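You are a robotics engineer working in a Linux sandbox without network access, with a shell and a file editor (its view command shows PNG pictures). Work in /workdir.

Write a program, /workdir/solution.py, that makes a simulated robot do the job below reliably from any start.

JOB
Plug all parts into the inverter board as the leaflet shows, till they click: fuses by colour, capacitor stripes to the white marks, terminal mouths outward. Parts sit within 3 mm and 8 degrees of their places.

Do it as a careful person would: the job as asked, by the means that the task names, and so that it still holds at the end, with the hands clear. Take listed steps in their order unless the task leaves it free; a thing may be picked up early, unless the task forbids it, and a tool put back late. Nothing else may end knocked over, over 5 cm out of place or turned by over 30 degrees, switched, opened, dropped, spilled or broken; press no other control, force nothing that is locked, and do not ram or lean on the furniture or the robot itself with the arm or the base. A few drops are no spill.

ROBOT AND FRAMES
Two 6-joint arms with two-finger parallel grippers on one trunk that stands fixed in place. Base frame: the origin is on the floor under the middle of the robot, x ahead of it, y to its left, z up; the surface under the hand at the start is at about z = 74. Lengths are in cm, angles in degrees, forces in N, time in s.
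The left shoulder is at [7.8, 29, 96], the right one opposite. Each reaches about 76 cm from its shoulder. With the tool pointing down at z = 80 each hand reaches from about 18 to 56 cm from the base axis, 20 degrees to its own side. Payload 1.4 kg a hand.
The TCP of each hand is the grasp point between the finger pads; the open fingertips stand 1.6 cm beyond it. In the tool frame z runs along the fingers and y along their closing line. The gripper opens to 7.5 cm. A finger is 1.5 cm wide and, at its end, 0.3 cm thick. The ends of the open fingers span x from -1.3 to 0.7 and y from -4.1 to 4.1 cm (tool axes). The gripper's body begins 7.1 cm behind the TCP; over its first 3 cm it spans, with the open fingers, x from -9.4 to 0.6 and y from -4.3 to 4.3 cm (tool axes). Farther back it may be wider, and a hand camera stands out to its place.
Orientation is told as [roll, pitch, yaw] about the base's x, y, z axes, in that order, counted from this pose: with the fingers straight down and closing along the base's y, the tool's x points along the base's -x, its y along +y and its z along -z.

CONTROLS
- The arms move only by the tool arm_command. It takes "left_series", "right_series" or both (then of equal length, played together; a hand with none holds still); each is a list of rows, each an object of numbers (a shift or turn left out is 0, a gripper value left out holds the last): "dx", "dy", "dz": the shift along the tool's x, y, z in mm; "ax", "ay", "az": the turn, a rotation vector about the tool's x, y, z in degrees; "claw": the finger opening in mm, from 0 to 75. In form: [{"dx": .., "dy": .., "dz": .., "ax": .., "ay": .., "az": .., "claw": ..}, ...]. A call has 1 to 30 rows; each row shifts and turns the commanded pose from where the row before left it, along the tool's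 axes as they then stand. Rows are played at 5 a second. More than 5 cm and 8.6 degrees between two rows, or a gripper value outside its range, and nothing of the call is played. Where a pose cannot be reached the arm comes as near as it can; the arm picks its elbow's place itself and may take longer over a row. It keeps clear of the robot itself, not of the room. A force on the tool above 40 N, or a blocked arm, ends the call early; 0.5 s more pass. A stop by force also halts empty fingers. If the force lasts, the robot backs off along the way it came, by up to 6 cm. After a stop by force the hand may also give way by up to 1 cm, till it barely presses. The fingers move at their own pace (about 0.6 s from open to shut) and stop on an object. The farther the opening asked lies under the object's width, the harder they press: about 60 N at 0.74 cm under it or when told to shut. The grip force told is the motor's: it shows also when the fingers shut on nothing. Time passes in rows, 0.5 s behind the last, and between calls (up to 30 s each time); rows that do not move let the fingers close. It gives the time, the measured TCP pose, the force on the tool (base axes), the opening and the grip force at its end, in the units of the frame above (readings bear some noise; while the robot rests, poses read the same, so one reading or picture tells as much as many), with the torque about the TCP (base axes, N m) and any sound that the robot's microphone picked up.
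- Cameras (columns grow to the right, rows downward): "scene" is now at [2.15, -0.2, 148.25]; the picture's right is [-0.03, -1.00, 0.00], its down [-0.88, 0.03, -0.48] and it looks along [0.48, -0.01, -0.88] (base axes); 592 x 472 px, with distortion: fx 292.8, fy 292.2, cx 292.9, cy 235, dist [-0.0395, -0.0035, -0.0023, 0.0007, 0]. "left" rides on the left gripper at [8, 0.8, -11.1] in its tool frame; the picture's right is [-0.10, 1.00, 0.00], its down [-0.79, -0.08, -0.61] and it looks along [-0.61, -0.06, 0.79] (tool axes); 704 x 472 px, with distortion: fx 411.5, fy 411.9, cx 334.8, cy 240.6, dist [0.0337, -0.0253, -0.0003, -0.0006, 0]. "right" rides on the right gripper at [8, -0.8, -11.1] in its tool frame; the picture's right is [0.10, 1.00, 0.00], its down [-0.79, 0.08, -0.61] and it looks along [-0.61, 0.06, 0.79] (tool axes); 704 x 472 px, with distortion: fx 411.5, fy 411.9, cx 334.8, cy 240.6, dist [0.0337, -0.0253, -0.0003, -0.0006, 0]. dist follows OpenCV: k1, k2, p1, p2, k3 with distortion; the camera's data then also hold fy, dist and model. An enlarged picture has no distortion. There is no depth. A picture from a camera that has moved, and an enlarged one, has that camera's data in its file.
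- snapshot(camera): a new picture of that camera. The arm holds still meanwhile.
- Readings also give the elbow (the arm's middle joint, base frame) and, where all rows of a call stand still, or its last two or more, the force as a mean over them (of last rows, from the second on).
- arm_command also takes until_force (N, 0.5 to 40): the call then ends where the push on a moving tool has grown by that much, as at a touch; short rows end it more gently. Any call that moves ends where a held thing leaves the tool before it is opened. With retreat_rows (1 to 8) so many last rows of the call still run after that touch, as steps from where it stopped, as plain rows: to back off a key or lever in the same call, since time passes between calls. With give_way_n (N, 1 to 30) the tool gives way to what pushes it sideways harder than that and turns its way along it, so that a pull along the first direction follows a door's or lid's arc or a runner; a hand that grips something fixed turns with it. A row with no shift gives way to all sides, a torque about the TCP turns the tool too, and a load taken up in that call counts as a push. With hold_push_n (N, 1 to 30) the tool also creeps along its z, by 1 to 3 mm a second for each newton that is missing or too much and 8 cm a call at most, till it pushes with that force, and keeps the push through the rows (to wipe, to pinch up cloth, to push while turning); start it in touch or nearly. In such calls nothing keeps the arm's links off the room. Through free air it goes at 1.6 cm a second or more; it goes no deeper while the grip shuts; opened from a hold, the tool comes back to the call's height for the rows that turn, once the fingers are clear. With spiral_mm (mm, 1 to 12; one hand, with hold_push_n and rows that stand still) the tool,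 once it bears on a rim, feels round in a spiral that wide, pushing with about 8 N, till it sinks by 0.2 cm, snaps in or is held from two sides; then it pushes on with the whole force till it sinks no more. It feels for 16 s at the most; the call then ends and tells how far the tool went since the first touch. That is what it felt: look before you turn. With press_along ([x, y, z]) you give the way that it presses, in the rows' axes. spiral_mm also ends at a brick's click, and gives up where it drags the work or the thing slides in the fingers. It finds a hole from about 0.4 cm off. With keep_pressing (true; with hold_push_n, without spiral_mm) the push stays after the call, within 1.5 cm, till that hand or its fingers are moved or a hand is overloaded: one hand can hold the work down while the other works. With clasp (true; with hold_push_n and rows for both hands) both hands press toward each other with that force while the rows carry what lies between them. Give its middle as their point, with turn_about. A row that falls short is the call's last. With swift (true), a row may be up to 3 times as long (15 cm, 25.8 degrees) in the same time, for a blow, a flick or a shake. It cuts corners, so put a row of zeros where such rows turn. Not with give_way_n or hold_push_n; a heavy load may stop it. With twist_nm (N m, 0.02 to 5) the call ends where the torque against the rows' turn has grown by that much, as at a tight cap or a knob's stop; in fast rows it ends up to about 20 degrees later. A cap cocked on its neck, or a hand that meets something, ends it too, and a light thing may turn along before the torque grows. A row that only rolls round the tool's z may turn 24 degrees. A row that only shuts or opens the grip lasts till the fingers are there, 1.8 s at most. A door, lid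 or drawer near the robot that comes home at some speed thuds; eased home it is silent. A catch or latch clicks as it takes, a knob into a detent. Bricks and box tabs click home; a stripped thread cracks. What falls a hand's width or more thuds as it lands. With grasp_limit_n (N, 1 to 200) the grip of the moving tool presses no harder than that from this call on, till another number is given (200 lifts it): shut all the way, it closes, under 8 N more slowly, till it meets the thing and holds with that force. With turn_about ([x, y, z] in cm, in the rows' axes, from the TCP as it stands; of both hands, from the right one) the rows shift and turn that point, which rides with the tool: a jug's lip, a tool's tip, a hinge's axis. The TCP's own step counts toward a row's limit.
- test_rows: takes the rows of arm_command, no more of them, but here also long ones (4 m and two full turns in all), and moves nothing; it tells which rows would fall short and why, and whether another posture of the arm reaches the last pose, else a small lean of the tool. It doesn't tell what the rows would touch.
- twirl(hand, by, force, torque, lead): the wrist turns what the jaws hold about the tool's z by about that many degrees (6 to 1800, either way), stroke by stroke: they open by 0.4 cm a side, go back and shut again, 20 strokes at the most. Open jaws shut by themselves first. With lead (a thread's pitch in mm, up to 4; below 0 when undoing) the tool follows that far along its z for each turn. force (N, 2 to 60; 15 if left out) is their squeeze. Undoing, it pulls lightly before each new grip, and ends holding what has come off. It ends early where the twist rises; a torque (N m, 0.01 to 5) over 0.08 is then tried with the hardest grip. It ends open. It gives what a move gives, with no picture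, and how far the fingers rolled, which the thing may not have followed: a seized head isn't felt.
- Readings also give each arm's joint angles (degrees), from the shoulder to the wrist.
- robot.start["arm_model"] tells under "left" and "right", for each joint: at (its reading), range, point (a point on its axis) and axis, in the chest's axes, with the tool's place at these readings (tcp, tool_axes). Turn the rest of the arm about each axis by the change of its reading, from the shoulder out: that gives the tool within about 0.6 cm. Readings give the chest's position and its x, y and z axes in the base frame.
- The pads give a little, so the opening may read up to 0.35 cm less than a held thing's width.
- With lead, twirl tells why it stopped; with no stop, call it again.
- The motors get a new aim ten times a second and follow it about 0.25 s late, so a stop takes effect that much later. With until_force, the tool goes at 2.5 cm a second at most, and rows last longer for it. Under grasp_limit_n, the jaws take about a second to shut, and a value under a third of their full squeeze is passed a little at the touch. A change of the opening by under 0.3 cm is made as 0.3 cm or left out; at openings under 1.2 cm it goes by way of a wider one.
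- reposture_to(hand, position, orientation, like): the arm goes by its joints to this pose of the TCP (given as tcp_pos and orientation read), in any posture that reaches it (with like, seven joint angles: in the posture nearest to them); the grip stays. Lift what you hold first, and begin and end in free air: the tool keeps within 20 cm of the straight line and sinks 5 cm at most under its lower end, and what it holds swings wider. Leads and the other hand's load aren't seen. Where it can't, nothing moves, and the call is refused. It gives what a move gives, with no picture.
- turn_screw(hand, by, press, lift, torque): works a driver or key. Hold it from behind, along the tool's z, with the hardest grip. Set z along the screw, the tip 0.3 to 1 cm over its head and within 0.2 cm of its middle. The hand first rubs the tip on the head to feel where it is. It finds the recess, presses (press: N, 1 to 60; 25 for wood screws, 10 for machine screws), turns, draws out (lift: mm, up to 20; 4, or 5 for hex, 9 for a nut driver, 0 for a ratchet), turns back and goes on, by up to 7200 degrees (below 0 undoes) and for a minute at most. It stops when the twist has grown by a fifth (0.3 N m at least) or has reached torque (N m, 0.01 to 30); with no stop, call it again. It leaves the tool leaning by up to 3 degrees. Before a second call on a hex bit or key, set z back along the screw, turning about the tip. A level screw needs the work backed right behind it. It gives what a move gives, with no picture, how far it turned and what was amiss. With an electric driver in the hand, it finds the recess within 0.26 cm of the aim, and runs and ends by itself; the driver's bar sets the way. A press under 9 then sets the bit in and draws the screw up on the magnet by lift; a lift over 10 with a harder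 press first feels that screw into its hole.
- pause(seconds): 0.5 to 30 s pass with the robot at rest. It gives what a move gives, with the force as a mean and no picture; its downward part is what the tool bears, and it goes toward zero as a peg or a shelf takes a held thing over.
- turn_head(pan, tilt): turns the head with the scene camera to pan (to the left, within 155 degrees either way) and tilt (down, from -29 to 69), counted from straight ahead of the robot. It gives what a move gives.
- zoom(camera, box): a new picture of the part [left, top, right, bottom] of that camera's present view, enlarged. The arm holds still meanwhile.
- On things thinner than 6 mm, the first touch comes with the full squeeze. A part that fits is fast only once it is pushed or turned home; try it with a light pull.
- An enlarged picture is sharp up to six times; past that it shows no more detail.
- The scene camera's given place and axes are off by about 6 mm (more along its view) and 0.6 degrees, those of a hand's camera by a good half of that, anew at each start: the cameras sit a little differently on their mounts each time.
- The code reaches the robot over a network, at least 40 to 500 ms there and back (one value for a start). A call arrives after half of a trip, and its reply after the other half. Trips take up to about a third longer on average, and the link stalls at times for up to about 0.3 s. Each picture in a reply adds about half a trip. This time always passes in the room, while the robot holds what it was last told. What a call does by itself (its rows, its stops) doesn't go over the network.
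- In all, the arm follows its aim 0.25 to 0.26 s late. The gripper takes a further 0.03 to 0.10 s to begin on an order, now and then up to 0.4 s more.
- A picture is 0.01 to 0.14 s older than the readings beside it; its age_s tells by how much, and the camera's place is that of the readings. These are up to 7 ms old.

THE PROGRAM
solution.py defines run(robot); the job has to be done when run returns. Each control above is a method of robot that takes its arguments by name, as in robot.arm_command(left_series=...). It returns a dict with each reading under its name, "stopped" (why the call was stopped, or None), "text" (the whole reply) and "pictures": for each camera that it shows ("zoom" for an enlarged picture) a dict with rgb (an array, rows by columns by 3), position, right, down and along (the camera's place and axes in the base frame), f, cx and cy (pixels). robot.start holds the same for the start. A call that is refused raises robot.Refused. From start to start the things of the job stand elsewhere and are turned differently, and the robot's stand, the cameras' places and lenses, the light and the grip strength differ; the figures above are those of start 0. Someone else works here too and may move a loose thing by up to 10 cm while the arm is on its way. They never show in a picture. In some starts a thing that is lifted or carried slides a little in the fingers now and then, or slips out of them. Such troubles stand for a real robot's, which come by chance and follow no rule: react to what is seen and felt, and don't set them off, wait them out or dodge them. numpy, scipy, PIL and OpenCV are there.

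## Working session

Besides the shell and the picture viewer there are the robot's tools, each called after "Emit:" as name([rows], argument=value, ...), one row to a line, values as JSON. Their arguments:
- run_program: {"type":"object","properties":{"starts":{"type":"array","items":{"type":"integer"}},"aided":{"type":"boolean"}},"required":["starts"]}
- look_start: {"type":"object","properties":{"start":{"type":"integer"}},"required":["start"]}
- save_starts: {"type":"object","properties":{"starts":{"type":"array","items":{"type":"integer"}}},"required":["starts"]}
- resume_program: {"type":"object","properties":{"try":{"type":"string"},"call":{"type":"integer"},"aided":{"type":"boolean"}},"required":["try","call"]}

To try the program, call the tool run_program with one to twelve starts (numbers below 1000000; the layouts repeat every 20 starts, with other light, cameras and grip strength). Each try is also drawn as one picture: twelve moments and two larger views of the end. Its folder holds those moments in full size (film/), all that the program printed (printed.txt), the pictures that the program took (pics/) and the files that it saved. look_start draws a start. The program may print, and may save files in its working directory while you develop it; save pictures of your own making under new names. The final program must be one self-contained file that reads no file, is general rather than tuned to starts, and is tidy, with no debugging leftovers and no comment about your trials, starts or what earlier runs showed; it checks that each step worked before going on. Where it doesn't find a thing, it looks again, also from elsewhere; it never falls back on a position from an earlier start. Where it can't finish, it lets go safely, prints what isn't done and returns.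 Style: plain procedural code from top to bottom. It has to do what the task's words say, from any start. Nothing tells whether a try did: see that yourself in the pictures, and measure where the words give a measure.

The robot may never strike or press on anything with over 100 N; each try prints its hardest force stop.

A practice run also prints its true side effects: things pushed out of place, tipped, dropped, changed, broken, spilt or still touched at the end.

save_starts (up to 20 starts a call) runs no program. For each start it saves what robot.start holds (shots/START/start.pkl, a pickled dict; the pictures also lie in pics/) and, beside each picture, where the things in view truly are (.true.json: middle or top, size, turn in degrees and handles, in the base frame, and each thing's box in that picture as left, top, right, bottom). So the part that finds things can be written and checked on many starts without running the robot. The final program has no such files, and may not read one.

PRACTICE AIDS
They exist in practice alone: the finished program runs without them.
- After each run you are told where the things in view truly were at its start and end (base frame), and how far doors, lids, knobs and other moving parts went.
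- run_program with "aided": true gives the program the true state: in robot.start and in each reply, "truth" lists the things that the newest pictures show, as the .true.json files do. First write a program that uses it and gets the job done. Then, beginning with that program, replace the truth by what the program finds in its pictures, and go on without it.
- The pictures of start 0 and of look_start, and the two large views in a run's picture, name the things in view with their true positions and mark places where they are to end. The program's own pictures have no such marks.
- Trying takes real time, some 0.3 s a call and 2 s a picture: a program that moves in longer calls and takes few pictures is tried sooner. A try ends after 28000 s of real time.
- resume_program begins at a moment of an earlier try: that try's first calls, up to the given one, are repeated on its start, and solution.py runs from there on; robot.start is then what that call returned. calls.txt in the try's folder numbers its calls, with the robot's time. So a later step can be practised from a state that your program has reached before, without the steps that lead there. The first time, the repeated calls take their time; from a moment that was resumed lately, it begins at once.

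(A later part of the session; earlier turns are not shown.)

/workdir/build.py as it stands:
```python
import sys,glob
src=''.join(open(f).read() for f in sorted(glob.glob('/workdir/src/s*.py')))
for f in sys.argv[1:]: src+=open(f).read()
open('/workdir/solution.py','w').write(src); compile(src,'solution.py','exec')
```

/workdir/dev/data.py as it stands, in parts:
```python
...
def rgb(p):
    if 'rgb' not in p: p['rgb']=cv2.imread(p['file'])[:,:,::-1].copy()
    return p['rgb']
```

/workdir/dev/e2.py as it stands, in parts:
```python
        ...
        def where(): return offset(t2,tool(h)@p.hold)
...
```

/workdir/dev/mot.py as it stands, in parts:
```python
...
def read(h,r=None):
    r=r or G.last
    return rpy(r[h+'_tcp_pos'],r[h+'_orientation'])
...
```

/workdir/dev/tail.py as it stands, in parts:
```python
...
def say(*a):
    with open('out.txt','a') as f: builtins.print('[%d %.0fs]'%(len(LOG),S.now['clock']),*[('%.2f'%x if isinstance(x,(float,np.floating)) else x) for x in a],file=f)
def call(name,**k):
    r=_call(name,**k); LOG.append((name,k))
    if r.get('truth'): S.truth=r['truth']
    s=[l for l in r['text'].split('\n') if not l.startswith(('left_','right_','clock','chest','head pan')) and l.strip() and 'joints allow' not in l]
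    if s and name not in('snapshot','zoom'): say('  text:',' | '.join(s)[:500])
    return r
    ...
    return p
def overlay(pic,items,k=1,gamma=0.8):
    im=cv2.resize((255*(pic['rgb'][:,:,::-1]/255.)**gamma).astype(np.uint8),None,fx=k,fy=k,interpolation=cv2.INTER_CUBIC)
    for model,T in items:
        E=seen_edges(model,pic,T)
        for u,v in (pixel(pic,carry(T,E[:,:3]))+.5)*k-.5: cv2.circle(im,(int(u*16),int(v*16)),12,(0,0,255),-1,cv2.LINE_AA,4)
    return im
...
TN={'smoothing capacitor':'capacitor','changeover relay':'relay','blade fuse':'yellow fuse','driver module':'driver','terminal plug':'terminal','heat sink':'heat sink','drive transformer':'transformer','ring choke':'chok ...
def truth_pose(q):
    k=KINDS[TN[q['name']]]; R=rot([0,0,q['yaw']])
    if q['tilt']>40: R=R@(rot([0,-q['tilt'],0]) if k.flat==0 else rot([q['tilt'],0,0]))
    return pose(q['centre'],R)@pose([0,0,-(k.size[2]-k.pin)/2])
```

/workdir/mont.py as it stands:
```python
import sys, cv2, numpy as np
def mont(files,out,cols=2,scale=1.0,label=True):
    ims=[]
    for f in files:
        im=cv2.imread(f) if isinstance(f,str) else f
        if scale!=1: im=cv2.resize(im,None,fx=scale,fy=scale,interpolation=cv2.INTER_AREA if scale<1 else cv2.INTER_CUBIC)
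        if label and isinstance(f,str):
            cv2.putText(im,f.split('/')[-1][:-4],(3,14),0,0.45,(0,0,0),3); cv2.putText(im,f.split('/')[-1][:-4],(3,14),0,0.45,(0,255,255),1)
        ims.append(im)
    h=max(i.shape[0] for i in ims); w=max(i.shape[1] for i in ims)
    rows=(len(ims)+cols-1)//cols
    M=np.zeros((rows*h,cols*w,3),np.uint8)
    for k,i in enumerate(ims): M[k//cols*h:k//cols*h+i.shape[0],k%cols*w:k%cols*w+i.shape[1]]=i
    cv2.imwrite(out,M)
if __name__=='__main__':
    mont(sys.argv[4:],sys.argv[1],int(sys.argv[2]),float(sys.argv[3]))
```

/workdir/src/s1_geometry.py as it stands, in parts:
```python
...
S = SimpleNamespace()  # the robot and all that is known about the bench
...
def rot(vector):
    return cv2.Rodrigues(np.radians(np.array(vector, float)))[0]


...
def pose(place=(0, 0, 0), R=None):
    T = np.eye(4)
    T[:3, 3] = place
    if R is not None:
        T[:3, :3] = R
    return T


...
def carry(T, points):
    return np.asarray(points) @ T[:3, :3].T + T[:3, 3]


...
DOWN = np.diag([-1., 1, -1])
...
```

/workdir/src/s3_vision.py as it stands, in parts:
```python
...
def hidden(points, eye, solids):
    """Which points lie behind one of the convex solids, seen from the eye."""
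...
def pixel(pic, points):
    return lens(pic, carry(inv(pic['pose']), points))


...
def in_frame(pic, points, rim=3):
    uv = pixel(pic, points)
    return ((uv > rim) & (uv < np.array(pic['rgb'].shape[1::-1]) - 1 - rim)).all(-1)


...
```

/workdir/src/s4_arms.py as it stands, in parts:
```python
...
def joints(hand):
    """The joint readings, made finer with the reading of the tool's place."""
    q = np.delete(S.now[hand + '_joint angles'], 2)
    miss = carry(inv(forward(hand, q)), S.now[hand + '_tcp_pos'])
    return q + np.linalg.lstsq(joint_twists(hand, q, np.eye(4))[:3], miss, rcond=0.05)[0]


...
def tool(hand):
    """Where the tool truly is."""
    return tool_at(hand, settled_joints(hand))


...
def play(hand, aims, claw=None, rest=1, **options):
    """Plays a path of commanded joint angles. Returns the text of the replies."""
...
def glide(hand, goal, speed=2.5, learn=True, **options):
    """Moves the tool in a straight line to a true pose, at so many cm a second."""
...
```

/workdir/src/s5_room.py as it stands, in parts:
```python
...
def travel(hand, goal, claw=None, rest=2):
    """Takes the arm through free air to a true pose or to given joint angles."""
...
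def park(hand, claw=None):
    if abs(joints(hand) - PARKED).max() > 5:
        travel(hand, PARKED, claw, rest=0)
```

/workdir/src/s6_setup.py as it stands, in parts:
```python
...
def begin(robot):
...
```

```bash
cd /workdir && tail -n +3 runs/011_start3/out.txt | cut -c1-330 | head -70
```

```text
[39 98s] capacitor unreachable
[41 103s] == left capacitor seen 0.53 [-0.46  0.93  0.14  0.68  0.36  0.16]
[42 107s] at [-0.04  0.18 -0.24 -0.19 -0.01  0.42]
[47 114s] look q 0.59 0.61 dhold [-0.05 -0.06  0.09] board [-0.14  0.13 -0.03] part [ 0.27  0.41  4.2   0.08 -0.76 -0.96]
[48 118s] above [ 0.15  0.1   0.96  0.47 -0.34 -0.04] F [1.6 0.3 2.8]
[49 137s]   text: the left tool went since the first touch: [-0.09, -0.15, -0.01]
[49 137s] spiral [0.28 0.17 0.63 5.64 1.72 0.69] F [ 1.5 -1.6 11. ] None
[51 137s] look q 0.57 0.61 dhold [-0.01  0.03  0.02] board [ 0.16 -0.16 -0.14] part [-0.04  0.48  0.77  6.49  2.03  0.85]
[52 155s]   text: the left tool went since the first touch: [0.0, 0.01, 0.0]
[52 155s] spiral [ 0.11  0.28  0.66  5.96  1.38 -0.19] F [-0.4  0.2 10.4] None
[54 155s] look q 0.57 0.61 dhold [-0.01  0.02  0.01] board [-0.01 -0.06 -0.13] part [-0.02  0.48  0.77  6.58  1.77 -0.08]
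[55 173s]   text: the left tool went since the first touch: [0.01, 0.01, 0.0]
[55 173s] spiral [ 0.14  0.28  0.66  5.94  1.15 -0.24] F [ 1.4 -1.8 11.4] None
[57 173s] look q 0.57 0.61 dhold [0.   0.01 0.  ] board [ 0.02 -0.07 -0.13] part [-0.02  0.48  0.77  6.45  1.49 -0.07]
[59 178s] up [-0.58 -2.04  0.73 -0.14  2.37 -0.36]
[64 191s] == left capacitor seen 0.51 [-0.41  0.98  0.1   0.78  0.27  0.17]
[65 195s] at [-0.07  0.15 -0.19 -0.11 -0.1  -0.03]
[70 202s] look q 0.59 0.58 dhold [-0.07 -0.04  0.05] board [ 0.01 -0.04 -0.01] part [-0.25  0.07  3.19 -1.04  0.47 -0.72]
[71 205s] above [ 0.05  0.1   0.9  -0.13 -0.03  0.1 ] F [ 2.1 -0.7  2.4]
[72 212s]   text: the left tool went since the first touch: [-0.06, 0.01, -0.6] | heard: snap | stopped in row 3 (left hand): it sank and bears again, or is held from two sides; the commanded pose is now the measured one
[72 212s] spiral [-0.08  0.13  0.04  0.82  0.82  0.06] F [ 0.4 -0.2  3.2] stopped in row 3 (left hand): it sank and bears again, or is held from two sides; the commanded pose is now the measured one
[74 212s] look q 0.57 0.59 dhold [-0.01  0.01 -0.  ] board [-0.06  0.08 -0.04] part [-0.01  0.02  0.08  0.89  1.05 -0.16]
[76 216s] up [-0.15 -0.12  4.21  0.11  1.45 -0.17]
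[81 229s] == right driver seen 0.47 [-0.36  1.    0.33  3.92  1.35 -0.12]
[82 233s] at [ 0.04 -0.13  0.33 -0.11 -0.05  0.2 ]
[87 240s] look q 0.45 0.59 dhold [ 0.22 -0.03 -0.  ] board [ 0.07  0.06 -0.03] part [-0.1   0.45  3.27  0.67 -2.58 -0.48]
[88 244s] above [ 0.05  0.17  1.03  0.12  0.   -0.17] F [1.4 2.7 3.5]
[89 262s]   text: the right tool went since the first touch: [0.02, 0.0, -0.01]
[89 262s] spiral [ 0.05  0.19  0.93 -0.09 -0.04  0.08] F [0.3 2.3 9.2] None
[91 262s] look q 0.41 0.59 dhold [0.17 0.01 0.  ] board [-0.09 -0.   -0.08] part [ 0.37  0.27  0.99 -0.17 -2.52  0.31]
[92 280s]   text: the right tool went since the first touch: [0.02, 0.0, -0.01]
[92 280s] spiral [ 0.22  0.23  0.92 -0.15 -2.49  0.16] F [-0.5  2.6  8.9] None
[94 280s] look q 0.43 0.59 dhold [0.06 0.   0.05] board [-0.09 -0.01 -0.08] part [ 0.43  0.3   1.03 -0.01 -3.09  0.17]
[95 298s]   text: the right tool went since the first touch: [0.03, 0.0, -0.01]
[95 298s] spiral [ 0.28  0.26  0.96 -0.11 -2.99  0.1 ] F [-0.3  2.   9.2] None
[97 298s] look q 0.45 0.59 dhold [ 0.06 -0.    0.05] board [-0.09 -0.01 -0.09] part [ 0.5   0.33  1.08 -0.02 -3.54  0.14]
[99 302s] up [ 1.31  0.28  3.66 -0.94 -3.62 -0.  ]
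[104 316s] == left orange fuse seen 0.31 [-0.29  1.09 -0.15  2.83  1.23 -0.33]
[105 319s] at [-0.01 -0.42 -1.71  1.57  1.73  1.34]
[110 330s] look q 0.16 0.58 dhold [ 0.13 -0.05  0.02] board [ 0.08 -0.01 -0.  ] part [-0.04 -0.27  2.89 -1.18 -1.   -0.08]
[111 334s] above [-0.07 -0.01  0.54 -0.38 -0.4   0.44] F [ 0.3 -0.2  2.3]
[112 353s]   text: the left tool went since the first touch: [-0.01, 0.02, -0.01]
[112 353s] spiral [-0.4   0.14 -2.19  0.75 -0.58 -0.77] F [-3.8 -1.1 11.7] None
[114 353s] look q 0.14 0.59 dhold [-0.03 -0.01 -0.  ] board [-0.1   0.19 -0.12] part [-0.24 -0.08 -2.08  0.57 -0.62 -0.88]
[115 371s]   text: the left tool went since the first touch: [0.0, 0.02, -0.01]
[115 371s] spiral [-0.43  0.13 -2.21  0.51 -1.29 -0.48] F [-2.8 -2.1 10.7] None
[117 371s] look q 0.14 0.59 dhold [ 0.02 -0.    0.  ] board [-0.13  0.2  -0.13] part [-0.2  -0.08 -2.08  0.42 -1.6  -0.5 ]
[118 389s]   text: the left tool went since the first touch: [0.0, 0.02, -0.01]
[118 389s] spiral [-0.39  0.1  -2.17  0.48 -2.32 -0.49] F [-6.   0.7 10.5] None
[120 389s] look q 0.14 0.59 dhold [ 0.02 -0.01  0.  ] board [-0.14  0.17 -0.1 ] part [-0.16 -0.08 -2.08  0.34 -2.4  -0.57]
[122 394s] up [-1.88 -0.37 -0.2  -1.9   1.34  0.11]
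[127 407s] == right terminal seen 0.43 [-0.29  1.03  0.29  2.32 -0.56 -1.13]
[128 410s] at [ 0.14  0.28  0.03 -0.44  0.86 -0.19]
[133 417s] look q 0.48 0.57 dhold [-0.   -0.04 -0.15] board [0.11 0.07 0.01] part [-0.27  0.08  3.39  0.39 -2.13  0.16]
[134 421s] above [-0.16 -0.05  1.15  0.27  0.26  0.23] F [0.3 0.8 1.8]
[135 426s]   text: the right tool went since the first touch: [0.0, 0.02, -0.64] | heard: snap | stopped in row 3 (right hand): it sank and bears again, or is held from two sides; the commanded pose is now the measured one
[135 426s] spiral [-0.11 -0.09 -0.02  0.47  0.13  0.21] F [-0.5  0.6  3.8] stopped in row 3 (right hand): it sank and bears again, or is held from two sides; the commanded pose is now the measured one
[137 426s] look q 0.49 0.57 dhold [0.03 0.01 0.08] board [-0.08 -0.   -0.  ] part [ 0.11 -0.01  0.07  0.74  0.83 -0.11]
[139 431s] up [ 0.29 -0.49  4.42 -0.04  0.38  0.03]
[144 444s] == right terminal seen 0.40 [-0.41  0.92  0.26  2.32 -0.23 -1.67]
[145 447s] at [ 0.31  0.36  0.07 -0.3   1.   -0.26]
[150 454s] look q 0.45 0.57 dhold [-0.04 -0.04 -0.1 ] board [0.03 0.02 0.01] part [-0.31  0.15  3.35 -0.26 -2.3  -0.3 ]
[151 458s] above [-0.09  0.24  1.29  0.31  0.37 -0.07] F [-1.5  0.8  2.7]
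[152 476s]   text: the right tool went since the first touch: [0.0, 0.05, 0.02]
[152 476s] spiral [-0.12  0.2   0.76  0.43 -0.53 -0.03] F [ 0.2  1.  10.9] None
[154 476s] look q 0.48 0.51 dhold [-0.03 -0.   -0.04] board [-0.11 -0.02 -0.09] part [-0.01  0.24  0.82  0.73 -0.65  0.02]
[155 494s]   text: the right tool went since the first touch: [0.04, -0.01, -0.01]
[155 494s] spiral [-0.13  0.23  0.74  0.11 -0.48 -0.07] F [ 1.9  2.3 10.1] None
[157 494s] look q 0.49 0.52 dhold [-0.01  0.   -0.  ] board [-0.1  -0.01 -0.06] part [-0.01  0.26  0.81  0.37 -0.61 -0.08]
[158 512s]   text: the right tool went since the first touch: [0.05, -0.01, -0.01]
```

```bash
cd /workdir && cat > dev/e3.py <<'E'
def run(robot):
    begin(robot); rng=np.random.default_rng(0); R=[]
    park('right'); h='left'
    for place,yaw in (([45,8,88],0),([38,12,88],80)):
      travel(h,pose(place,rot([0,0,yaw])@DOWN),claw=2)
      base=joints(h)
      for name,runup,nback,nfwd in (('a',1.2,1,1),('b',2,1,1),('c',2,2,1),('d',2,2,3),('e',3,2,2)):
        L=[];O=[]
        for n in range(7):
            q=joints(h); m=np.array([0,0,0,1,1,1]); want=np.where(m,base+rng.uniform(-.4,.4,6),q)
            back=np.where(m,want-runup-.6,S.aim[h]); aim=np.where(m,want+.6,S.aim[h])
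            play(h,[back]*nback+[back+(aim-back)*(k+1)/nfwd for k in range(nfwd)],rest=2)
            L.append(aim-joints(h)); O.append(joints(h)-q)
        L=np.array(L);O=np.array(O); say(name,'lag',L.mean(0)[3:],'sd',L.std(0)[3:],'others',abs(O[:,:3]).max(0))
      for amp in (.7,.85,1.,1.2,1.5):
        O=[]
        for n in range(6):
            q=joints(h); s=1 if n<3 else -1; mid=np.where(m,q,S.aim[h])
            play(h,[mid,mid+s*m*amp,mid],rest=2); O.append((joints(h)-q)[3:]*s)
        say('pulse',amp,np.array(O).T.tolist().__repr__() and np.array(O).T.ravel())
      for n in range(4):
        glide(h,pose([0,0,2])@tool(h)); glide(h,pose([0,0,-2])@tool(h)); q=joints(h)
        play(h,[S.aim[h]+[0,1.,0,0,0,0]]); say('j2',joints(h)-q, S.aim[h]-joints(h))
E
python3 build.py dev/tail.py dev/e3.py
```

```text
(no output)
```

Emit:
run_program(starts=[1])

```text
start 1: the program ran to its end; ended at 288 s after 159 calls; force stops 0; side effects: none; picture: runs/012_start1/film.png
truly, at the start (base frame, cm): smoothing capacitor middle [65.2, 32.8, 75.2], turned 64.0 degrees; smoothing capacitor middle [34.7, 24.3, 77.0], turned -92.0 degrees; smoothing capacitor middle [41.9, 24.1, 77.0], turned -92.0 degrees; heat sink middle [56.2, -5.1, 75.2], turned 2.0 degrees; drive transformer middle [61.8, -21.5, 75.5], turned 130.0 degrees; ring choke middle [57.1, 10.2, 74.8], turned 21.0 degrees; changeover relay middle [25.5, -4.2, 75.0], turned 6.0 degrees; changeover relay middle [28.8, 7.7, 75.0], turned 64.0 degrees; blade fuse middle [34.8, 37.4, 74.4], turned 166.0 degrees; blade fuse middle [48.5, 44.7, 74.4], turned -22.0 degrees; blade fuse middle [27.5, 24.5, 75.9], turned -92.0 degrees; driver module middle [27.4, 16.4, 74.6], turned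 36.0 degrees; terminal plug middle [44.4, -20.9, 75.9], turned -90.0 degrees; terminal plug middle [30.0, -20.8, 75.9], turned -90.0 degrees; parts holder middle [38.4, 27.6, 74.7], turned -92.0 degrees; parts holder middle [40.9, -17.5, 74.7], turned -90.0 degrees
truly, at the end (base frame, cm): smoothing capacitor middle [65.2, 32.8, 75.2], turned 64.0 degrees; smoothing capacitor middle [34.7, 24.3, 77.0], turned -92.0 degrees; smoothing capacitor middle [41.9, 24.1, 77.0], turned -92.0 degrees; heat sink middle [56.2, -5.1, 75.2], turned 2.0 degrees; drive transformer middle [61.8, -21.5, 75.5], turned 130.0 degrees; ring choke middle [57.1, 10.2, 74.8], turned 21.0 degrees; changeover relay middle [25.5, -4.2, 75.0], turned 6.0 degrees; changeover relay middle [28.8, 7.7, 75.0], turned 64.0 degrees; blade fuse middle [34.8, 37.4, 74.4], turned 166.0 degrees; blade fuse middle [48.5, 44.7, 74.4], turned -22.0 degrees; blade fuse middle [27.5, 24.5, 75.9], turned -92.0 degrees; driver module middle [27.4, 16.4, 74.6], turned 36.0 degrees; terminal plug middle [44.4, -20.9, 75.9], turned -90.0 degrees; terminal plug middle [30.0, -20.8, 75.9], turned -90.0 degrees; parts holder middle [38.4, 27.6, 74.7], turned -92.0 degrees; parts holder middle [40.9, -17.5, 74.7], turned -90.0 degrees
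```

```bash
cd /workdir && cat runs/012_start1/out.txt | cut -c1-200; python3 mont.py tmp/m.png 3 0.6 runs/011_start3/o081_pick.jpg runs/011_start3/o087_hold.jpg runs/011_start3/o097_hold.jpg runs/011_start3/o070_hold.jpg runs/011_start3/o137_hold.jpg runs/011_start3/o154_hold.jpg
```

```text
[11 20s] a lag [0.58 0.51 0.59] sd [0.37 0.07 0.11] others [0.06 0.17 0.69]
[18 31s] b lag [0.83 0.61 0.65] sd [0.2  0.05 0.08] others [0.03 0.23 0.42]
[25 43s] c lag [1.13 0.54 0.65] sd [0.41 0.07 0.08] others [0.07 0.17 0.51]
[32 58s] d lag [0.84 0.56 0.51] sd [0.43 0.08 0.13] others [0.07 0.2  0.72]
[39 72s] e lag [0.77 0.56 0.65] sd [0.42 0.1  0.13] others [0.1  0.2  0.69]
[45 83s] pulse 0.70 [ 0.02  0.02 -0.06 -0.12 -0.02 -0.15  0.   -0.01 -0.01 -0.   -0.02  0.02  0.1   0.    0.01  0.    0.01 -0.  ]
[51 93s] pulse 0.85 [ 0.43 -0.02  0.71  0.22  0.05 -0.01  0.02  0.01  0.01  0.12 -0.11  0.01  0.   -0.   -0.   -0.01  0.01 -0.  ]
[57 104s] pulse 1.00 [-0.06  0.14 -0.05 -0.06  0.12 -0.   -0.    0.    0.01  0.03 -0.   -0.    0.11  0.1   0.    0.1   0.1   0.  ]
[63 114s] pulse 1.20 [ 0.13 -0.02 -0.03 -0.   -0.11  0.11  0.02 -0.01  0.09  0.09  0.1  -0.01  0.19  0.2   0.11  0.1   0.2   0.  ]
[69 125s] pulse 1.50 [ 0.55  0.51  0.78  0.23  0.04  0.    0.17  0.14  0.07 -0.02  0.12  0.1   0.21  0.18  0.22  0.01  0.09  0.2 ]
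[72 130s] j2 [ 0.    0.    0.35 -0.2  -0.01  0.  ] [-0.02 -0.25  0.27 -0.31  0.01  0.  ]
[75 136s] j2 [ 0.    0.09 -0.11  0.1  -0.    0.  ] [ 0.02 -0.27  0.57 -0.48  0.03 -0.01]
[78 142s] j2 [ 0.06  0.06  0.24 -0.19  0.02 -0.01] [ 0.01 -0.25  1.15 -0.73 -0.01 -0.  ]
[81 147s] j2 [ 0.05  0.18 -0.06 -0.01  0.02 -0.  ] [-0.01 -0.35  0.84 -0.74 -0.03  0.  ]
[89 161s] a lag [0.39 0.52 0.53] sd [0.25 0.1  0.11] others [0.21 0.33 0.35]
[96 172s] b lag [0.54 0.56 0.67] sd [0.19 0.11 0.1 ] others [0.08 0.06 0.1 ]
[103 184s] c lag [0.74 0.59 0.7 ] sd [0.21 0.12 0.17] others [0.12 0.09 0.26]
[110 200s] d lag [0.54 0.54 0.54] sd [0.2  0.04 0.16] others [0.07 0.03 0.05]
[117 213s] e lag [0.57 0.52 0.55] sd [0.23 0.09 0.15] others [0.13 0.11 0.04]
[123 224s] pulse 0.70 [-0.01 -0.   -0.01 -0.   -0.01 -0.    0.01 -0.02  0.02  0.12 -0.02  0.01  0.   -0.    0.    0.   -0.    0.  ]
[129 234s] pulse 0.85 [ 0.11  0.08 -0.03 -0.02 -0.01  0.03 -0.    0.01 -0.    0.    0.01 -0.02 -0.    0.    0.    0.    0.   -0.01]
[135 245s] pulse 1.00 [ 0.3   0.2   0.23 -0.01 -0.01 -0.   -0.    0.08 -0.02  0.05 -0.    0.    0.1  -0.    0.09  0.1   0.1   0.2 ]
[141 256s] pulse 1.20 [ 0.    0.07  0.25 -0.    0.01  0.    0.08  0.09 -0.01 -0.02  0.01  0.   -0.    0.1   0.09 -0.    0.2   0.1 ]
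[147 266s] pulse 1.50 [ 0.51  0.41  0.24  0.18  0.08  0.12  0.21  0.11  0.08  0.1  -0.    0.19  0.2   0.2   0.11  0.1   0.2   0.3 ]
[150 271s] j2 [-0.04  1.02  0.15 -0.07  0.02 -0.  ] [-0.08  0.9   0.77 -0.66 -0.01 -0.01]
[153 277s] j2 [-0.02  0.87  0.59 -0.39  0.01 -0.  ] [ 0.1   1.22  0.42 -0.56  0.   -0.  ]
[156 283s] j2 [-0.    0.9   0.52 -0.28  0.   -0.  ] [ 0.09  1.15  0.3  -0.33 -0.   -0.  ]
[159 288s] j2 [ 0.12  1.56 -0.1   0.22  0.09 -0.  ] [-0.01  0.61  0.45 -0.47 -0.09  0.01]
```

View /workdir/tmp/m.png

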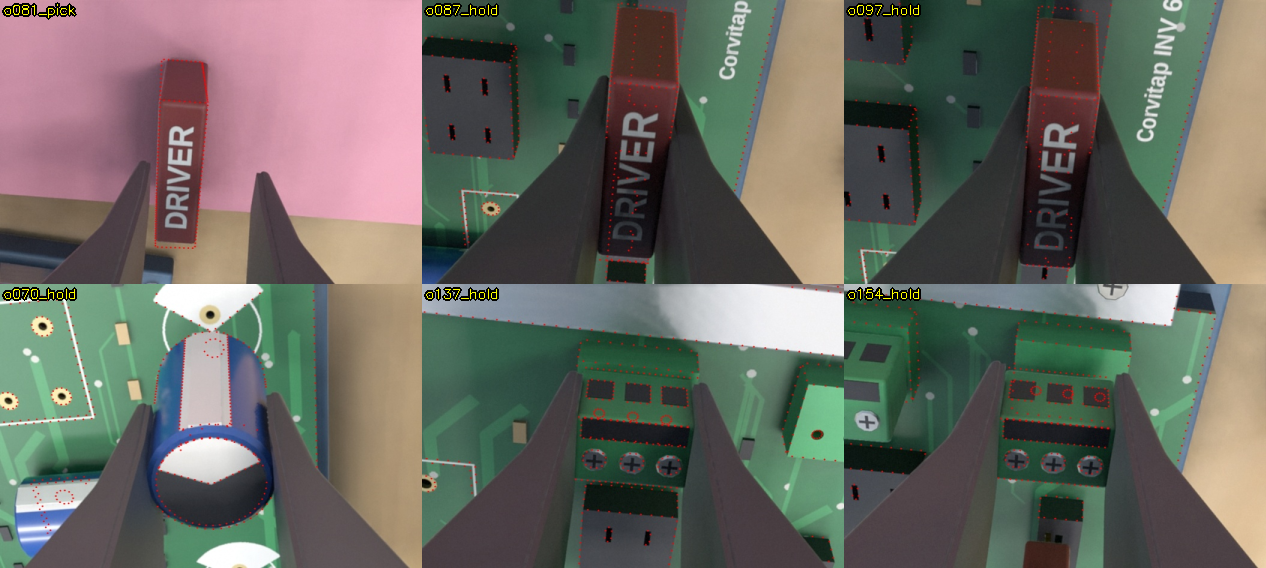

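```bash
cd /workdir && cat > dev/e3.py <<'E'
def run(robot):
    begin(robot); rng=np.random.default_rng(0); R=[]
    park('right'); h='left'
    travel(h,pose([45,8,88],DOWN),claw=2)
    q0=joints(h); say('q0',q0); E=np.eye(6)
    def st(tag): say(tag,'aim',(S.aim[h]-q0)[:4],'q',(np.delete(S.now[h+'_joint angles'],2)-q0)[:4],'tcp',np.array(S.now[h+'_tcp_pos'])[::2])
    st('start'); call('pause',seconds=3); st('pause')
    play(h,[q0]); st('centred')
    for a in (-2,1,-2,1,-2,1): play(h,[q0+a*E[3]],rest=2); st('j5')
    call('pause',seconds=3); st('pause')
    for a in (-2,1,-2,1): play(h,[q0+a*E[3]],rest=2,); st('j5')
    for a in (.5,1,1.25,1.5,1.75,2,2.25,2.5,2.75,3): play(h,[q0+E[3]+a*E[1]],rest=1); st('j2')
    call('pause',seconds=3); st('pause')
    for a in (.5,1,1.25,1.5,1.75,2,2.25,2.5): play(h,[q0+E[3]+3*E[1]+a*E[2]],rest=1); st('j4')
    call('pause',seconds=3); st('pause')
E
python3 build.py dev/tail.py dev/e3.py
```

```text
(no output)
```

Emit:
run_program(starts=[1])

```text
start 1: the program ran to its end; ended at 60 s after 37 calls; force stops 0; side effects: none; picture: runs/013_start1/film.png
truly, at the start (base frame, cm): smoothing capacitor middle [65.2, 32.8, 75.2], turned 64.0 degrees; smoothing capacitor middle [34.7, 24.3, 77.0], turned -92.0 degrees; smoothing capacitor middle [41.9, 24.1, 77.0], turned -92.0 degrees; heat sink middle [56.2, -5.1, 75.2], turned 2.0 degrees; drive transformer middle [61.8, -21.5, 75.5], turned 130.0 degrees; ring choke middle [57.1, 10.2, 74.8], turned 21.0 degrees; changeover relay middle [25.5, -4.2, 75.0], turned 6.0 degrees; changeover relay middle [28.8, 7.7, 75.0], turned 64.0 degrees; blade fuse middle [34.8, 37.4, 74.4], turned 166.0 degrees; blade fuse middle [48.5, 44.7, 74.4],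 turned -22.0 degrees; blade fuse middle [27.5, 24.5, 75.9], turned -92.0 degrees; driver module middle [27.4, 16.4, 74.6], turned 36.0 degrees; terminal plug middle [44.4, -20.9, 75.9], turned -90.0 degrees; terminal plug middle [30.0, -20.8, 75.9], turned -90.0 degrees; parts holder middle [38.4, 27.6, 74.7], turned -92.0 degrees; parts holder middle [40.9, -17.5, 74.7], turned -90.0 degrees
truly, at the end (base frame, cm): smoothing capacitor middle [65.2, 32.8, 75.2], turned 64.0 degrees; smoothing capacitor middle [34.7, 24.3, 77.0], turned -92.0 degrees; smoothing capacitor middle [41.9, 24.1, 77.0], turned -92.0 degrees; heat sink middle [56.2, -5.1, 75.2], turned 2.0 degrees; drive transformer middle [61.8, -21.5, 75.5], turned 130.0 degrees; ring choke middle [57.1, 10.2, 74.8], turned 21.0 degrees; changeover relay middle [25.5, -4.2, 75.0], turned 6.0 degrees; changeover relay middle [28.8, 7.7, 75.0], turned 64.0 degrees; blade fuse middle [34.8, 37.4, 74.4], turned 166.0 degrees; blade fuse middle [48.5, 44.7, 74.4], turned -22.0 degrees; blade fuse middle [27.5, 24.5, 75.9], turned -92.0 degrees; driver module middle [27.4, 16.4, 74.6], turned 36.0 degrees; terminal plug middle [44.4, -20.9, 75.9], turned -90.0 degrees; terminal plug middle [30.0, -20.8, 75.9], turned -90.0 degrees; parts holder middle [38.4, 27.6, 74.7], turned -92.0 degrees; parts holder middle [40.9, -17.5, 74.7], turned -90.0 degrees
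```

```bash
cd /workdir && cat runs/013_start1/out.txt | cut -c1-200
```

```text
[4 9s] q0 [26.85 53.91 47.08 78.07 90.12 26.8 ]
[4 9s] start aim [ 0.44  0.85 -0.26  0.21] q [ 0.05 -0.01  0.02  0.03] tcp [45.27 88.68]
[5 13s] pause aim [ 0.44  0.85 -0.26  0.21] q [ 0.05  0.09 -0.18  0.13] tcp [45.29 88.73]
[6 14s] centred aim [0. 0. 0. 0.] q [-0.15 -0.11  0.02 -0.07] tcp [45.34 88.75]
[7 15s] j5 aim [ 0.  0.  0. -2.] q [ 0.05 -0.01 -0.18 -0.97] tcp [45.69 88.67]
[8 16s] j5 aim [0. 0. 0. 1.] q [ 0.05 -0.11  0.12  0.43] tcp [45.1 88.8]
[9 18s] j5 aim [ 0.  0.  0. -2.] q [-0.05 -0.21  0.22 -1.67] tcp [45.83 88.66]
[10 19s] j5 aim [0. 0. 0. 1.] q [ 0.05 -0.11  0.12  0.53] tcp [45.05 88.76]
[11 21s] j5 aim [ 0.  0.  0. -2.] q [ 0.05 -0.21  0.72 -2.07] tcp [45.79 88.46]
[12 22s] j5 aim [0. 0. 0. 1.] q [-0.05 -0.21  0.92 -0.47] tcp [45.14 88.49]
[13 26s] pause aim [0. 0. 0. 1.] q [ 0.05 -0.31  1.02 -0.37] tcp [45.06 88.47]
[14 27s] j5 aim [ 0.  0.  0. -2.] q [ 0.05 -0.11  0.52 -1.07] tcp [45.48 88.51]
[15 29s] j5 aim [0. 0. 0. 1.] q [ 0.05 -0.21  0.72  0.03] tcp [45.04 88.6 ]
[16 30s] j5 aim [ 0.  0.  0. -2.] q [ 0.05 -0.31  0.82 -2.17] tcp [45.83 88.46]
[17 31s] j5 aim [0. 0. 0. 1.] q [-0.15 -0.31  0.92 -0.67] tcp [45.29 88.51]
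[18 32s] j2 aim [0.  0.5 0.  1. ] q [-0.05 -0.21  0.82 -0.27] tcp [45.12 88.54]
[19 34s] j2 aim [0. 1. 0. 1.] q [-0.05 -0.21  0.82 -0.17] tcp [45.09 88.53]
[20 35s] j2 aim [0.   1.25 0.   1.  ] q [-0.15 -0.11  0.72 -0.07] tcp [45.11 88.5 ]
[21 36s] j2 aim [0.  1.5 0.  1. ] q [-0.05 -0.21  1.12 -0.17] tcp [44.96 88.37]
[22 37s] j2 aim [0.   1.75 0.   1.  ] q [-0.05 -0.11  1.02  0.03] tcp [44.92 88.37]
[23 38s] j2 aim [0. 2. 0. 1.] q [-0.15 -0.11  1.12 -0.07] tcp [44.96 88.34]
[24 39s] j2 aim [0.   2.25 0.   1.  ] q [-0.05  0.19  1.12  0.03] tcp [44.87 88.13]
[25 40s] j2 aim [0.  2.5 0.  1. ] q [-0.05  0.79  1.02  0.13] tcp [44.82 87.72]
[26 42s] j2 aim [0.   2.75 0.   1.  ] q [-0.05  1.09  0.92  0.13] tcp [44.76 87.53]
[27 43s] j2 aim [0. 3. 0. 1.] q [-0.05  0.99  1.02  0.03] tcp [44.76 87.52]
[28 47s] pause aim [0. 3. 0. 1.] q [-0.05  1.09  1.02  0.03] tcp [44.75 87.48]
[29 48s] j4 aim [0.  3.  0.5 1. ] q [0.05 1.39 1.02 0.13] tcp [44.66 87.27]
[30 49s] j4 aim [0. 3. 1. 1.] q [-0.05  1.79  1.02  0.53] tcp [44.49 87.03]
[31 50s] j4 aim [0.   3.   1.25 1.  ] q [0.05 1.69 1.12 0.43] tcp [44.47 87.02]
[32 51s] j4 aim [0.  3.  1.5 1. ] q [0.05 1.69 1.32 0.43] tcp [44.39 86.97]
[33 52s] j4 aim [0.   3.   1.75 1.  ] q [0.05 1.69 2.02 0.43] tcp [44.13 86.75]
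[34 54s] j4 aim [0. 3. 2. 1.] q [0.05 1.69 2.02 0.43] tcp [44.12 86.74]
[35 55s] j4 aim [0.   3.   2.25 1.  ] q [0.05 1.69 2.02 0.53] tcp [44.08 86.72]
[36 56s] j4 aim [0.  3.  2.5 1. ] q [0.05 1.69 2.42 0.43] tcp [43.96 86.61]
[37 60s] pause aim [0.  3.  2.5 1. ] q [0.15 1.69 2.42 0.53] tcp [43.94 86.58]
```

```bash
cd /workdir && grep -h " off " runs/010_start2/out.txt runs/010_start0/out.txt | sed -E 's/above \[ *([^ ]+) +([^ ]+) +([^ ]+)[^]]*\] down \[ *([^ ]+) +([^ ]+) +([^ ]+) +[^ ]+ +[^ ]+ +([^ ]+) *\].*/| \1 \2 \3 | \4 \5 \6 \7/' | cut -d']' -f2- | paste - - | column -t | head -34
```

```text
bash: column: command not found
```

```bash
cd /workdir && grep -h " off " runs/010_start2/out.txt runs/010_start0/out.txt | sed -E 's/above \[ *([^ ]+) +([^ ]+) +([^ ]+)[^]]*\] down \[ *([^ ]+) +([^ ]+) +([^ ]+) +[^ ]+ +[^ ]+ +([^ ]+) *\].*/|\1 \2 \3|\4 \5 \6 \7/' | cut -d']' -f2- | cut -c5- | paste - - - | head -24
```

```text
 (0, 0) |0.05 -0.55 1.27|0.13 -0.55 0.73 -6.09	 (0, 0) |-0.26 -0.73 0.79|-0.08 -0.82 0.66 -5.47	 (0.1, 0) |0.2 -0.07 1.43|0.26 -0.06 0.9 -4.76
 (0, 0.1) |-0.03 -0.34 0.88|-0.04 -0.28 0.76 -4.62	 (-0.2, 0) |-0.08 -0.34 1.25|-0.21 -0.4 0.75 -4.46	 (0, -0.2) |0.14 -0.31 1.63|0.03 -0.44 0.88 -4.69
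 (0.3, 0) |0.25 -0.32 0.89|0.28 -0.36 0.85 -4.85	 (0, 0.3) |0.11 0.03 1.48|-0.05 -0.07 0.85 -4.38	 (0, 0) |-0.1 -0.26 1.05|-0.11 -0.34 0.83 -4.51
 (0, 0) |0.22 0.27 1.47|0.14 0.29 0.89 0.15	 (0, 0) |0.71 0.68 0.73|0.56 0.59 0.77 0.01	 (0.1, 0) |0.73 0.65 0.8|0.8 0.67 0.73 -0.11
 (0, 0.1) |0.67 1.01 1.67|0.28 0.4 0.65 -0.13	 (-0.2, 0) |0.6 0.81 0.77|0.56 0.89 1.32 0.05	 (0, -0.2) |0.86 0.76 0.51|0.62 0.61 0.72 0.17
 (0.3, 0) |0.84 0.53 1.21|0.65 0.45 0.88 -0.07	 (0, 0.3) |0.59 0.84 0.76|0.57 0.79 0.71 -0.11	 (0, 0) |0.77 0.9 0.73|0.64 0.62 1.01 -0.11
 (0, 0) |-0.05 -0.01 1.19|0.01 0.02 0.61 0.1	 (0, 0) |0.03 -0.03 1.05|0. -0.02 0.64 0.03	 (0.1, 0) |0.08 -0.08 1.07|0.14 -0. 0.67 -0.13
 (0, 0.1) |0. 0.18 1.19|-0.06 -0.02 0.58 -0.02	 (-0.2, 0) |-0.13 -0.06 1.16|-0.01 -0.01 0.66 0.07	 (0, -0.2) |-0.07 -0.22 1.16|0. -0.27 0.72 0.09
 (0.3, 0) |0.19 0.03 1.02|0.23 0.09 0.71 0.14	 (0, 0.3) |0.07 0.31 1.11|0.07 0.28 0.71 -0.08	 (0, 0) |-0. 0.08 1.13|0.05 -0.01 0.67 0.08
 (0, 0) |-0.14 -0.04 0.78|-0.15 -0.04 0.74 0.18	 (0, 0) |-0.32 -0.43 0.72|-0.18 -0.02 0.76 0.18	 (0.1, 0) |0.26 0.47 2.32|-0.03 -0.1 0.74 -0.02
 (0, 0.1) |0.27 0.26 2.15|0.05 0.06 0.78 0.03	 (-0.2, 0) |0.07 0.21 1.52|-0.06 0.11 0.65 0.04	 (0, -0.2) |-0.14 -0.15 1.|-0.26 -0.33 0.67 0.1
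 (0.3, 0) |0.48 0.35 2.18|0.13 0.04 0.94 0.12	 (0, 0.3) |-0.2 0.04 1.82|0.02 0.35 1.08 0.09	 (0, 0) |0.08 0.19 2.14|0.19 0.49 0.65 0.25
 (0, 0) |-0.04 0.26 1.56|0. 0.31 1.05 -0.07	 (0, 0) |-0.13 -0.04 1.01|-0.21 0.07 0.98 0.34	 (0.1, 0) |0.14 0.14 1.51|-0.02 0.14 0.95 0.15
 (0, 0.1) |0.21 0.18 1.64|0.1 -0.13 0.82 -0.2	 (-0.2, 0) |-0.13 0.02 1.55|-0.3 0.11 0.96 0.3	 (0, -0.2) |-0.16 -0.06 1.51|-0.17 -0.09 0.96 0.13
 (0.3, 0) |0.23 0.2 1.39|0.17 0.15 0.97 0.04	 (0, 0.3) |-0.11 0.4 1.51|-0.22 0.31 0.94 0.08	 (0, 0) |-0.16 0.19 1.43|-0.15 0.17 0.93 0.16
 (0, 0) |0.02 0.08 1.39|0.13 0.06 1.17 -0.19	 (0, 0) |-0.04 0.17 1.42|0.04 0.25 1.38 -0.13	 (0.1, 0) |0.11 0.18 1.41|0.01 0.11 1.39 0.11
 (0, 0.1) |0.1 0.12 1.39|0.05 0.06 1.35 0.05	 (-0.2, 0) |-0.04 0.04 1.38|-0.04 0.04 1.33 0.08	 (0, -0.2) |-0.02 -0.19 1.37|0.05 -0.18 1.33 0.04
 (0.3, 0) |0.35 0.17 1.37|0.34 0.16 1.33 0.17	 (0, 0.3) |0.1 0.36 1.37|0.15 0.39 1.32 0.03	 (0, 0) |0.12 -0.06 1.25|0.24 0.01 1.18 -0.17
 (0, 0) |-0. 0.09 1.17|0.02 0.04 0.74 -0.02	 (0, 0) |0.17 0.07 1.23|-0.07 0.08 0.69 0.06	 (0.1, 0) |0.02 0.12 1.06|-0.06 0.12 0.69 0.13
 (0, 0.1) |-0.01 0.11 1.09|-0.08 0.11 0.73 0.12	 (-0.2, 0) |-0.01 0.01 1.12|-0.11 0.09 0.7 0.05	 (0, -0.2) |0.02 -0.19 1.11|-0.07 -0.18 0.76 0.32
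 (0.3, 0) |0.3 0.12 1.18|0.28 0.08 0.76 -0.02	 (0, 0.3) |0.13 0.28 1.13|0.07 0.32 0.77 0.13	 (0, 0) |0.04 0.06 1.11|0.05 0.14 0.73 -0.01
```

```bash
cd /workdir && cat dev/data.py && ls runs/005_start0 runs/005_start0/pics runs/006_start0/pics | head -60 | tr '\n' ' ' && python3 mont.py tmp/m.png 3 0.72 $(for s in 0 7 13; do ls runs/005_start$s/pics/*zoom*.png | sed -n '1p;4p'; done)
```

```text
import pickle, glob, json, numpy as np, cv2, os
def loadpic(f):
    p=json.load(open(f[:-4]+'.json'))
    p={k:(np.array(v,float) if isinstance(v,list) else v) for k,v in p.items()}
    p['rgb']=cv2.imread(f)[:,:,::-1].copy(); p['file']=f
    return p
def loadrun(d):
    log=pickle.load(open(d+'/log.pkl','rb'))
    fs=sorted([f for f in glob.glob(d+'/pics/*.png') if not os.path.basename(f).startswith('000_')],key=lambda f:int(os.path.basename(f).split('_')[0]))
    out=[];k=0
    for e in log:
        for c in e['pics']:
            p=dict(e['pics'][c]); p['file']=fs[k]; p['e']=e; p['cam']=e['args'].get('camera'); k+=1; out.append(p)
    return log,out
def rgb(p):
    if 'rgb' not in p: p['rgb']=cv2.imread(p['file'])[:,:,::-1].copy()
    return p['rgb']
runs/005_start0: calls.txt film film.png log.pkl out.txt pics printed.txt solution.py  runs/005_start0/pics: 000_left.json 000_left.png 000_right.json 000_right.png 000_scene.json 000_scene.png 005_scene.json 005_scene.png 006_zoom.json 006_zoom.png 007_zoom.json 007_zoom.png 008_zoom.json 008_zoom.png 009_zoom.json 009_zoom.png 010_zoom.json 010_zoom.png 011_zoom.json 011_zoom.png 012_zoom.json 012_zoom.png 013_zoom.json 013_zoom.png 014_zoom.json 014_zoom.png 015_zoom.json 015_zoom.png 016_zoom.json 016_zoom.png 017_zoom.json 017_zoom.png 018_zoom.json 018_zoom.png 019_zoom.json 019_zoom.png 020_zoom.json 020_zoom.png 021_zoom.json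 021_zoom.png 023_zoom.json 023_zoom.png 024_zoom.json 024_zoom.png 025_zoom.json 025_zoom.png  runs/006_start0/pics: 000_left.json 
```

View /workdir/tmp/m.png

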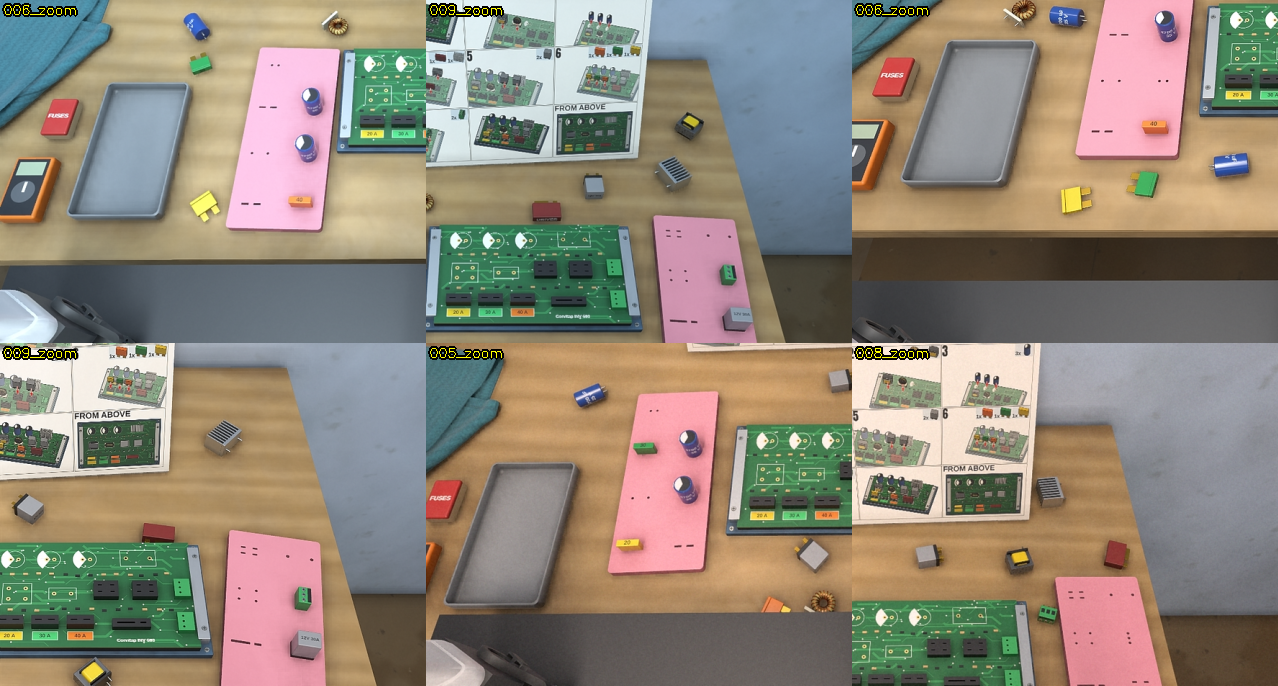

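```bash
cd /workdir && cat > dev/lib.py <<'E'
import sys,glob,pickle,json,os
sys.path.insert(0,'/workdir/dev')
exec(''.join(open(f).read() for f in sorted(glob.glob('/workdir/src/s*.py'))))
from data import *
np.set_printoptions(precision=2,suppress=True,linewidth=200)
_t=open('/workdir/dev/tail.py').read(); exec(_t[_t.index('def overlay'):])
def named(truth):
    out=[];n=0
    for q in truth:
        if q['name'] in TN:
            name=TN[q['name']]
            if 'fuse' in name: name=('yellow','green','orange')[n]+' fuse'; n+=1
            out.append((name,truth_pose(q)))
    return out
def shot_truth(s):
    d=json.load(open(glob.glob('/workdir/shots/%d/pics/*scene.true.json'%(s%20))[0])); return d if isinstance(d,list) else d['things']
def runpics(d):
    out=[]
    ps=sorted(glob.glob(d+'/p[0-9]*.pkl'),key=lambda f:int(os.path.basename(f)[1:-4]))
    fs=sorted([f for f in glob.glob(d+'/pics/*.png') if not os.path.basename(f).startswith('000_')],key=lambda f:int(os.path.basename(f).split('_')[0]))
    byn={int(os.path.basename(f).split('_')[0]):f for f in fs}
    for f in ps:
        n=int(os.path.basename(f)[1:-4]); t=pickle.load(open(f,'rb')); p=t[0]; p['file']=byn.get(n); p['n']=n; p['tools'],p['parts'],p['board']=t[1:4]; out.append(p)
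    return out
E
cat > tmp/k1.py <<'E'
exec(open('/workdir/dev/lib.py').read())
for d in ('runs/011_start3','runs/011_start0'):
  for p in runpics(d)[:34]:
    if p['file'] is None: print('nofile',p['n']); continue
    if p['board'] is None or 'dist' not in p: continue
    im=rgb(p); B=p['board']; out=[]
    for pts in (carry(B,[(x,y,-2.2) for x in range(-12,13) for y in (-15,-14,-13,-12,13,14,15)]),carry(B,[(x,y,0) for x in range(-12,13) for y in range(-7,8)])):
        pts=pts[in_frame(p,pts)]; pts=pts[~hidden(pts,p['pose'][:3,3],p['hiders'])]; uv=pixel(p,pts).astype(int)
        out.append(np.median(im[uv[:,1],uv[:,0]],0) if len(uv)>10 else None)
    print(p['n'],p['camera'],*out,'mean',im.reshape(-1,3).mean(0).round())
E
python3 tmp/k1.py
```

```text
nofile 6
8 scene [ 72. 137.  90.] [ 74. 136.  94.] mean [170. 157. 131.]
nofile 11
13 left [ 89. 136.  97.] [ 69.  130.   89.5] mean [132. 133. 116.]
nofile 15
nofile 17
nofile 19
21 left [193. 167. 137.] [ 81.5 132.   96. ] mean [124. 123. 113.]
23 left [185.5 162.5 121. ] [ 63.  112.   81.5] mean [135. 129. 113.]
26 right [186. 180. 143.] [ 96.5 146.5 109. ] mean [143. 142. 120.]
28 right [58. 61. 67.] [ 68. 119.  87.] mean [120. 116. 101.]
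nofile 30
nofile 32
nofile 34
36 right [82. 95. 87.] [167.5 165.  129. ] mean [132. 135. 117.]
38 right [185. 156. 124.] [ 92.  128.5 103. ] mean [121. 118. 100.]
46 left [107. 125.  89.] [ 78. 104.  75.] mean [113. 117.  99.]
nofile 47
nofile 50
nofile 51
nofile 53
nofile 56
nofile 57
nofile 64
nofile 69
nofile 73
nofile 81
nofile 86
nofile 87
nofile 6
8 scene [ 60. 128.  88.] [ 61. 125.  91.] mean [160. 158. 139.]
nofile 11
13 left [62. 63. 62.] [ 63. 121.  83.] mean [116. 114. 101.]
nofile 15
nofile 17
nofile 19
21 left [170. 148. 111.] [ 70. 119.  86.] mean [112. 115.  95.]
nofile 23
26 right [182. 159. 122.] [ 55.  105.   73.5] mean [119. 115. 101.]
nofile 28
nofile 30
nofile 32
34 right [ 66. 104.  75.] [ 71. 131.  93.] mean [116. 118.  99.]
nofile 36
nofile 38
nofile 41
nofile 46
50 left [ 84. 104.  79.] [59. 98. 72.] mean [111. 114.  97.]
nofile 51
nofile 53
nofile 54
nofile 56
nofile 57
nofile 64
nofile 69
nofile 70
nofile 73
nofile 74
76 right [77. 81. 66.] [49. 74. 79.] mean [72. 93. 81.]
nofile 77
nofile 79
```

```bash
cd /workdir && ls runs/011_start3/pics | grep png | tr '\n' ' '; echo; ls runs/011_start3 | grep pkl | tr '\n' ' '; head -14 runs/011_start3/calls.txt | cut -c1-100; cat runs/011_start3/pics/$(ls runs/011_start3/pics | grep json | sed -n 8p) | tr -d ' \n' | cut -c1-600
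```

```text
000_left.png 000_right.png 000_scene.png 007_scene.png 008_zoom.png 009_scene.png 010_scene.png 013_left.png 016_left.png 018_left.png 021_left.png 023_left.png 026_left.png 028_left.png 033_right.png 036_right.png 038_right.png 041_right.png 044_right.png 046_right.png 049_right.png 054_zoom.png 060_left.png 061_zoom.png 066_left.png 067_zoom.png 070_left.png 071_zoom.png 074_left.png 075_zoom.png 083_zoom.png 089_left.png 090_zoom.png 094_left.png 095_zoom.png 103_zoom.png 109_right.png 110_zoom.png 114_right.png 115_zoom.png 118_right.png 119_zoom.png 122_right.png 123_zoom.png 131_zoom.png 136_left.png 137_zoom.png 142_left.png 143_zoom.png 145_left.png 147_zoom.png 149_left.png 150_zoom.png 158_zoom.png 164_right.png 165_zoom.png 168_right.png 169_zoom.png 177_zoom.png 182_right.png 183_zoom.png 187_right.png 188_zoom.png 190_right.png 191_zoom.png 194_right.png 195_zoom.png 
p006.pkl p007.pkl p008.pkl p011.pkl p013.pkl p015.pkl p017.pkl p019.pkl p021.pkl p023.pkl p026.pkl p028.pkl p030.pkl p032.pkl p034.pkl p036.pkl p038.pkl p041.pkl p046.pkl p047.pkl p050.pkl p051.pkl p053.pkl p054.pkl p056.pkl p057.pkl p064.pkl p069.pkl p070.pkl p073.pkl p074.pkl p081.pkl p086.pkl p087.pkl p090.pkl p091.pkl p093.pkl p094.pkl p096.pkl p097.pkl p104.pkl p109.pkl p110.pkl p113.pkl p114.pkl p116.pkl p117.pkl p119.pkl p120.pkl p127.pkl p132.pkl p133.pkl p136.pkl p137.pkl p144.pkl p149.pkl p150.pkl p153.pkl p154.pkl p156.pkl p157.pkl p159.pkl p160.pkl 1 0.9 s reposture_to
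2 4.7 s arm_command
3 5.8 s reposture_to
4 8.4 s arm_command
5 9.8 s turn_head
6 10.1 s snapshot
7 10.6 s zoom
8 12.9 s snapshot
9 13.3 s snapshot
10 20.1 s arm_command
11 20.4 s snapshot
12 26.4 s arm_command
13 26.7 s snapshot
14 29.9 s arm_command
{"position":[30.18,10.14,98.61],"right":[0.4104,0.9063,-0.1009],"down":[0.7168,-0.2522,0.65],"along":[0.5637,-0.3392,-0.7532],"f":411.5,"cx":334.8,"cy":240.6,"fy":411.9,"dist":[0.0337,-0.0253,-0.0003,-0.0006,0],"model":"radial","age_s":0.03}
```

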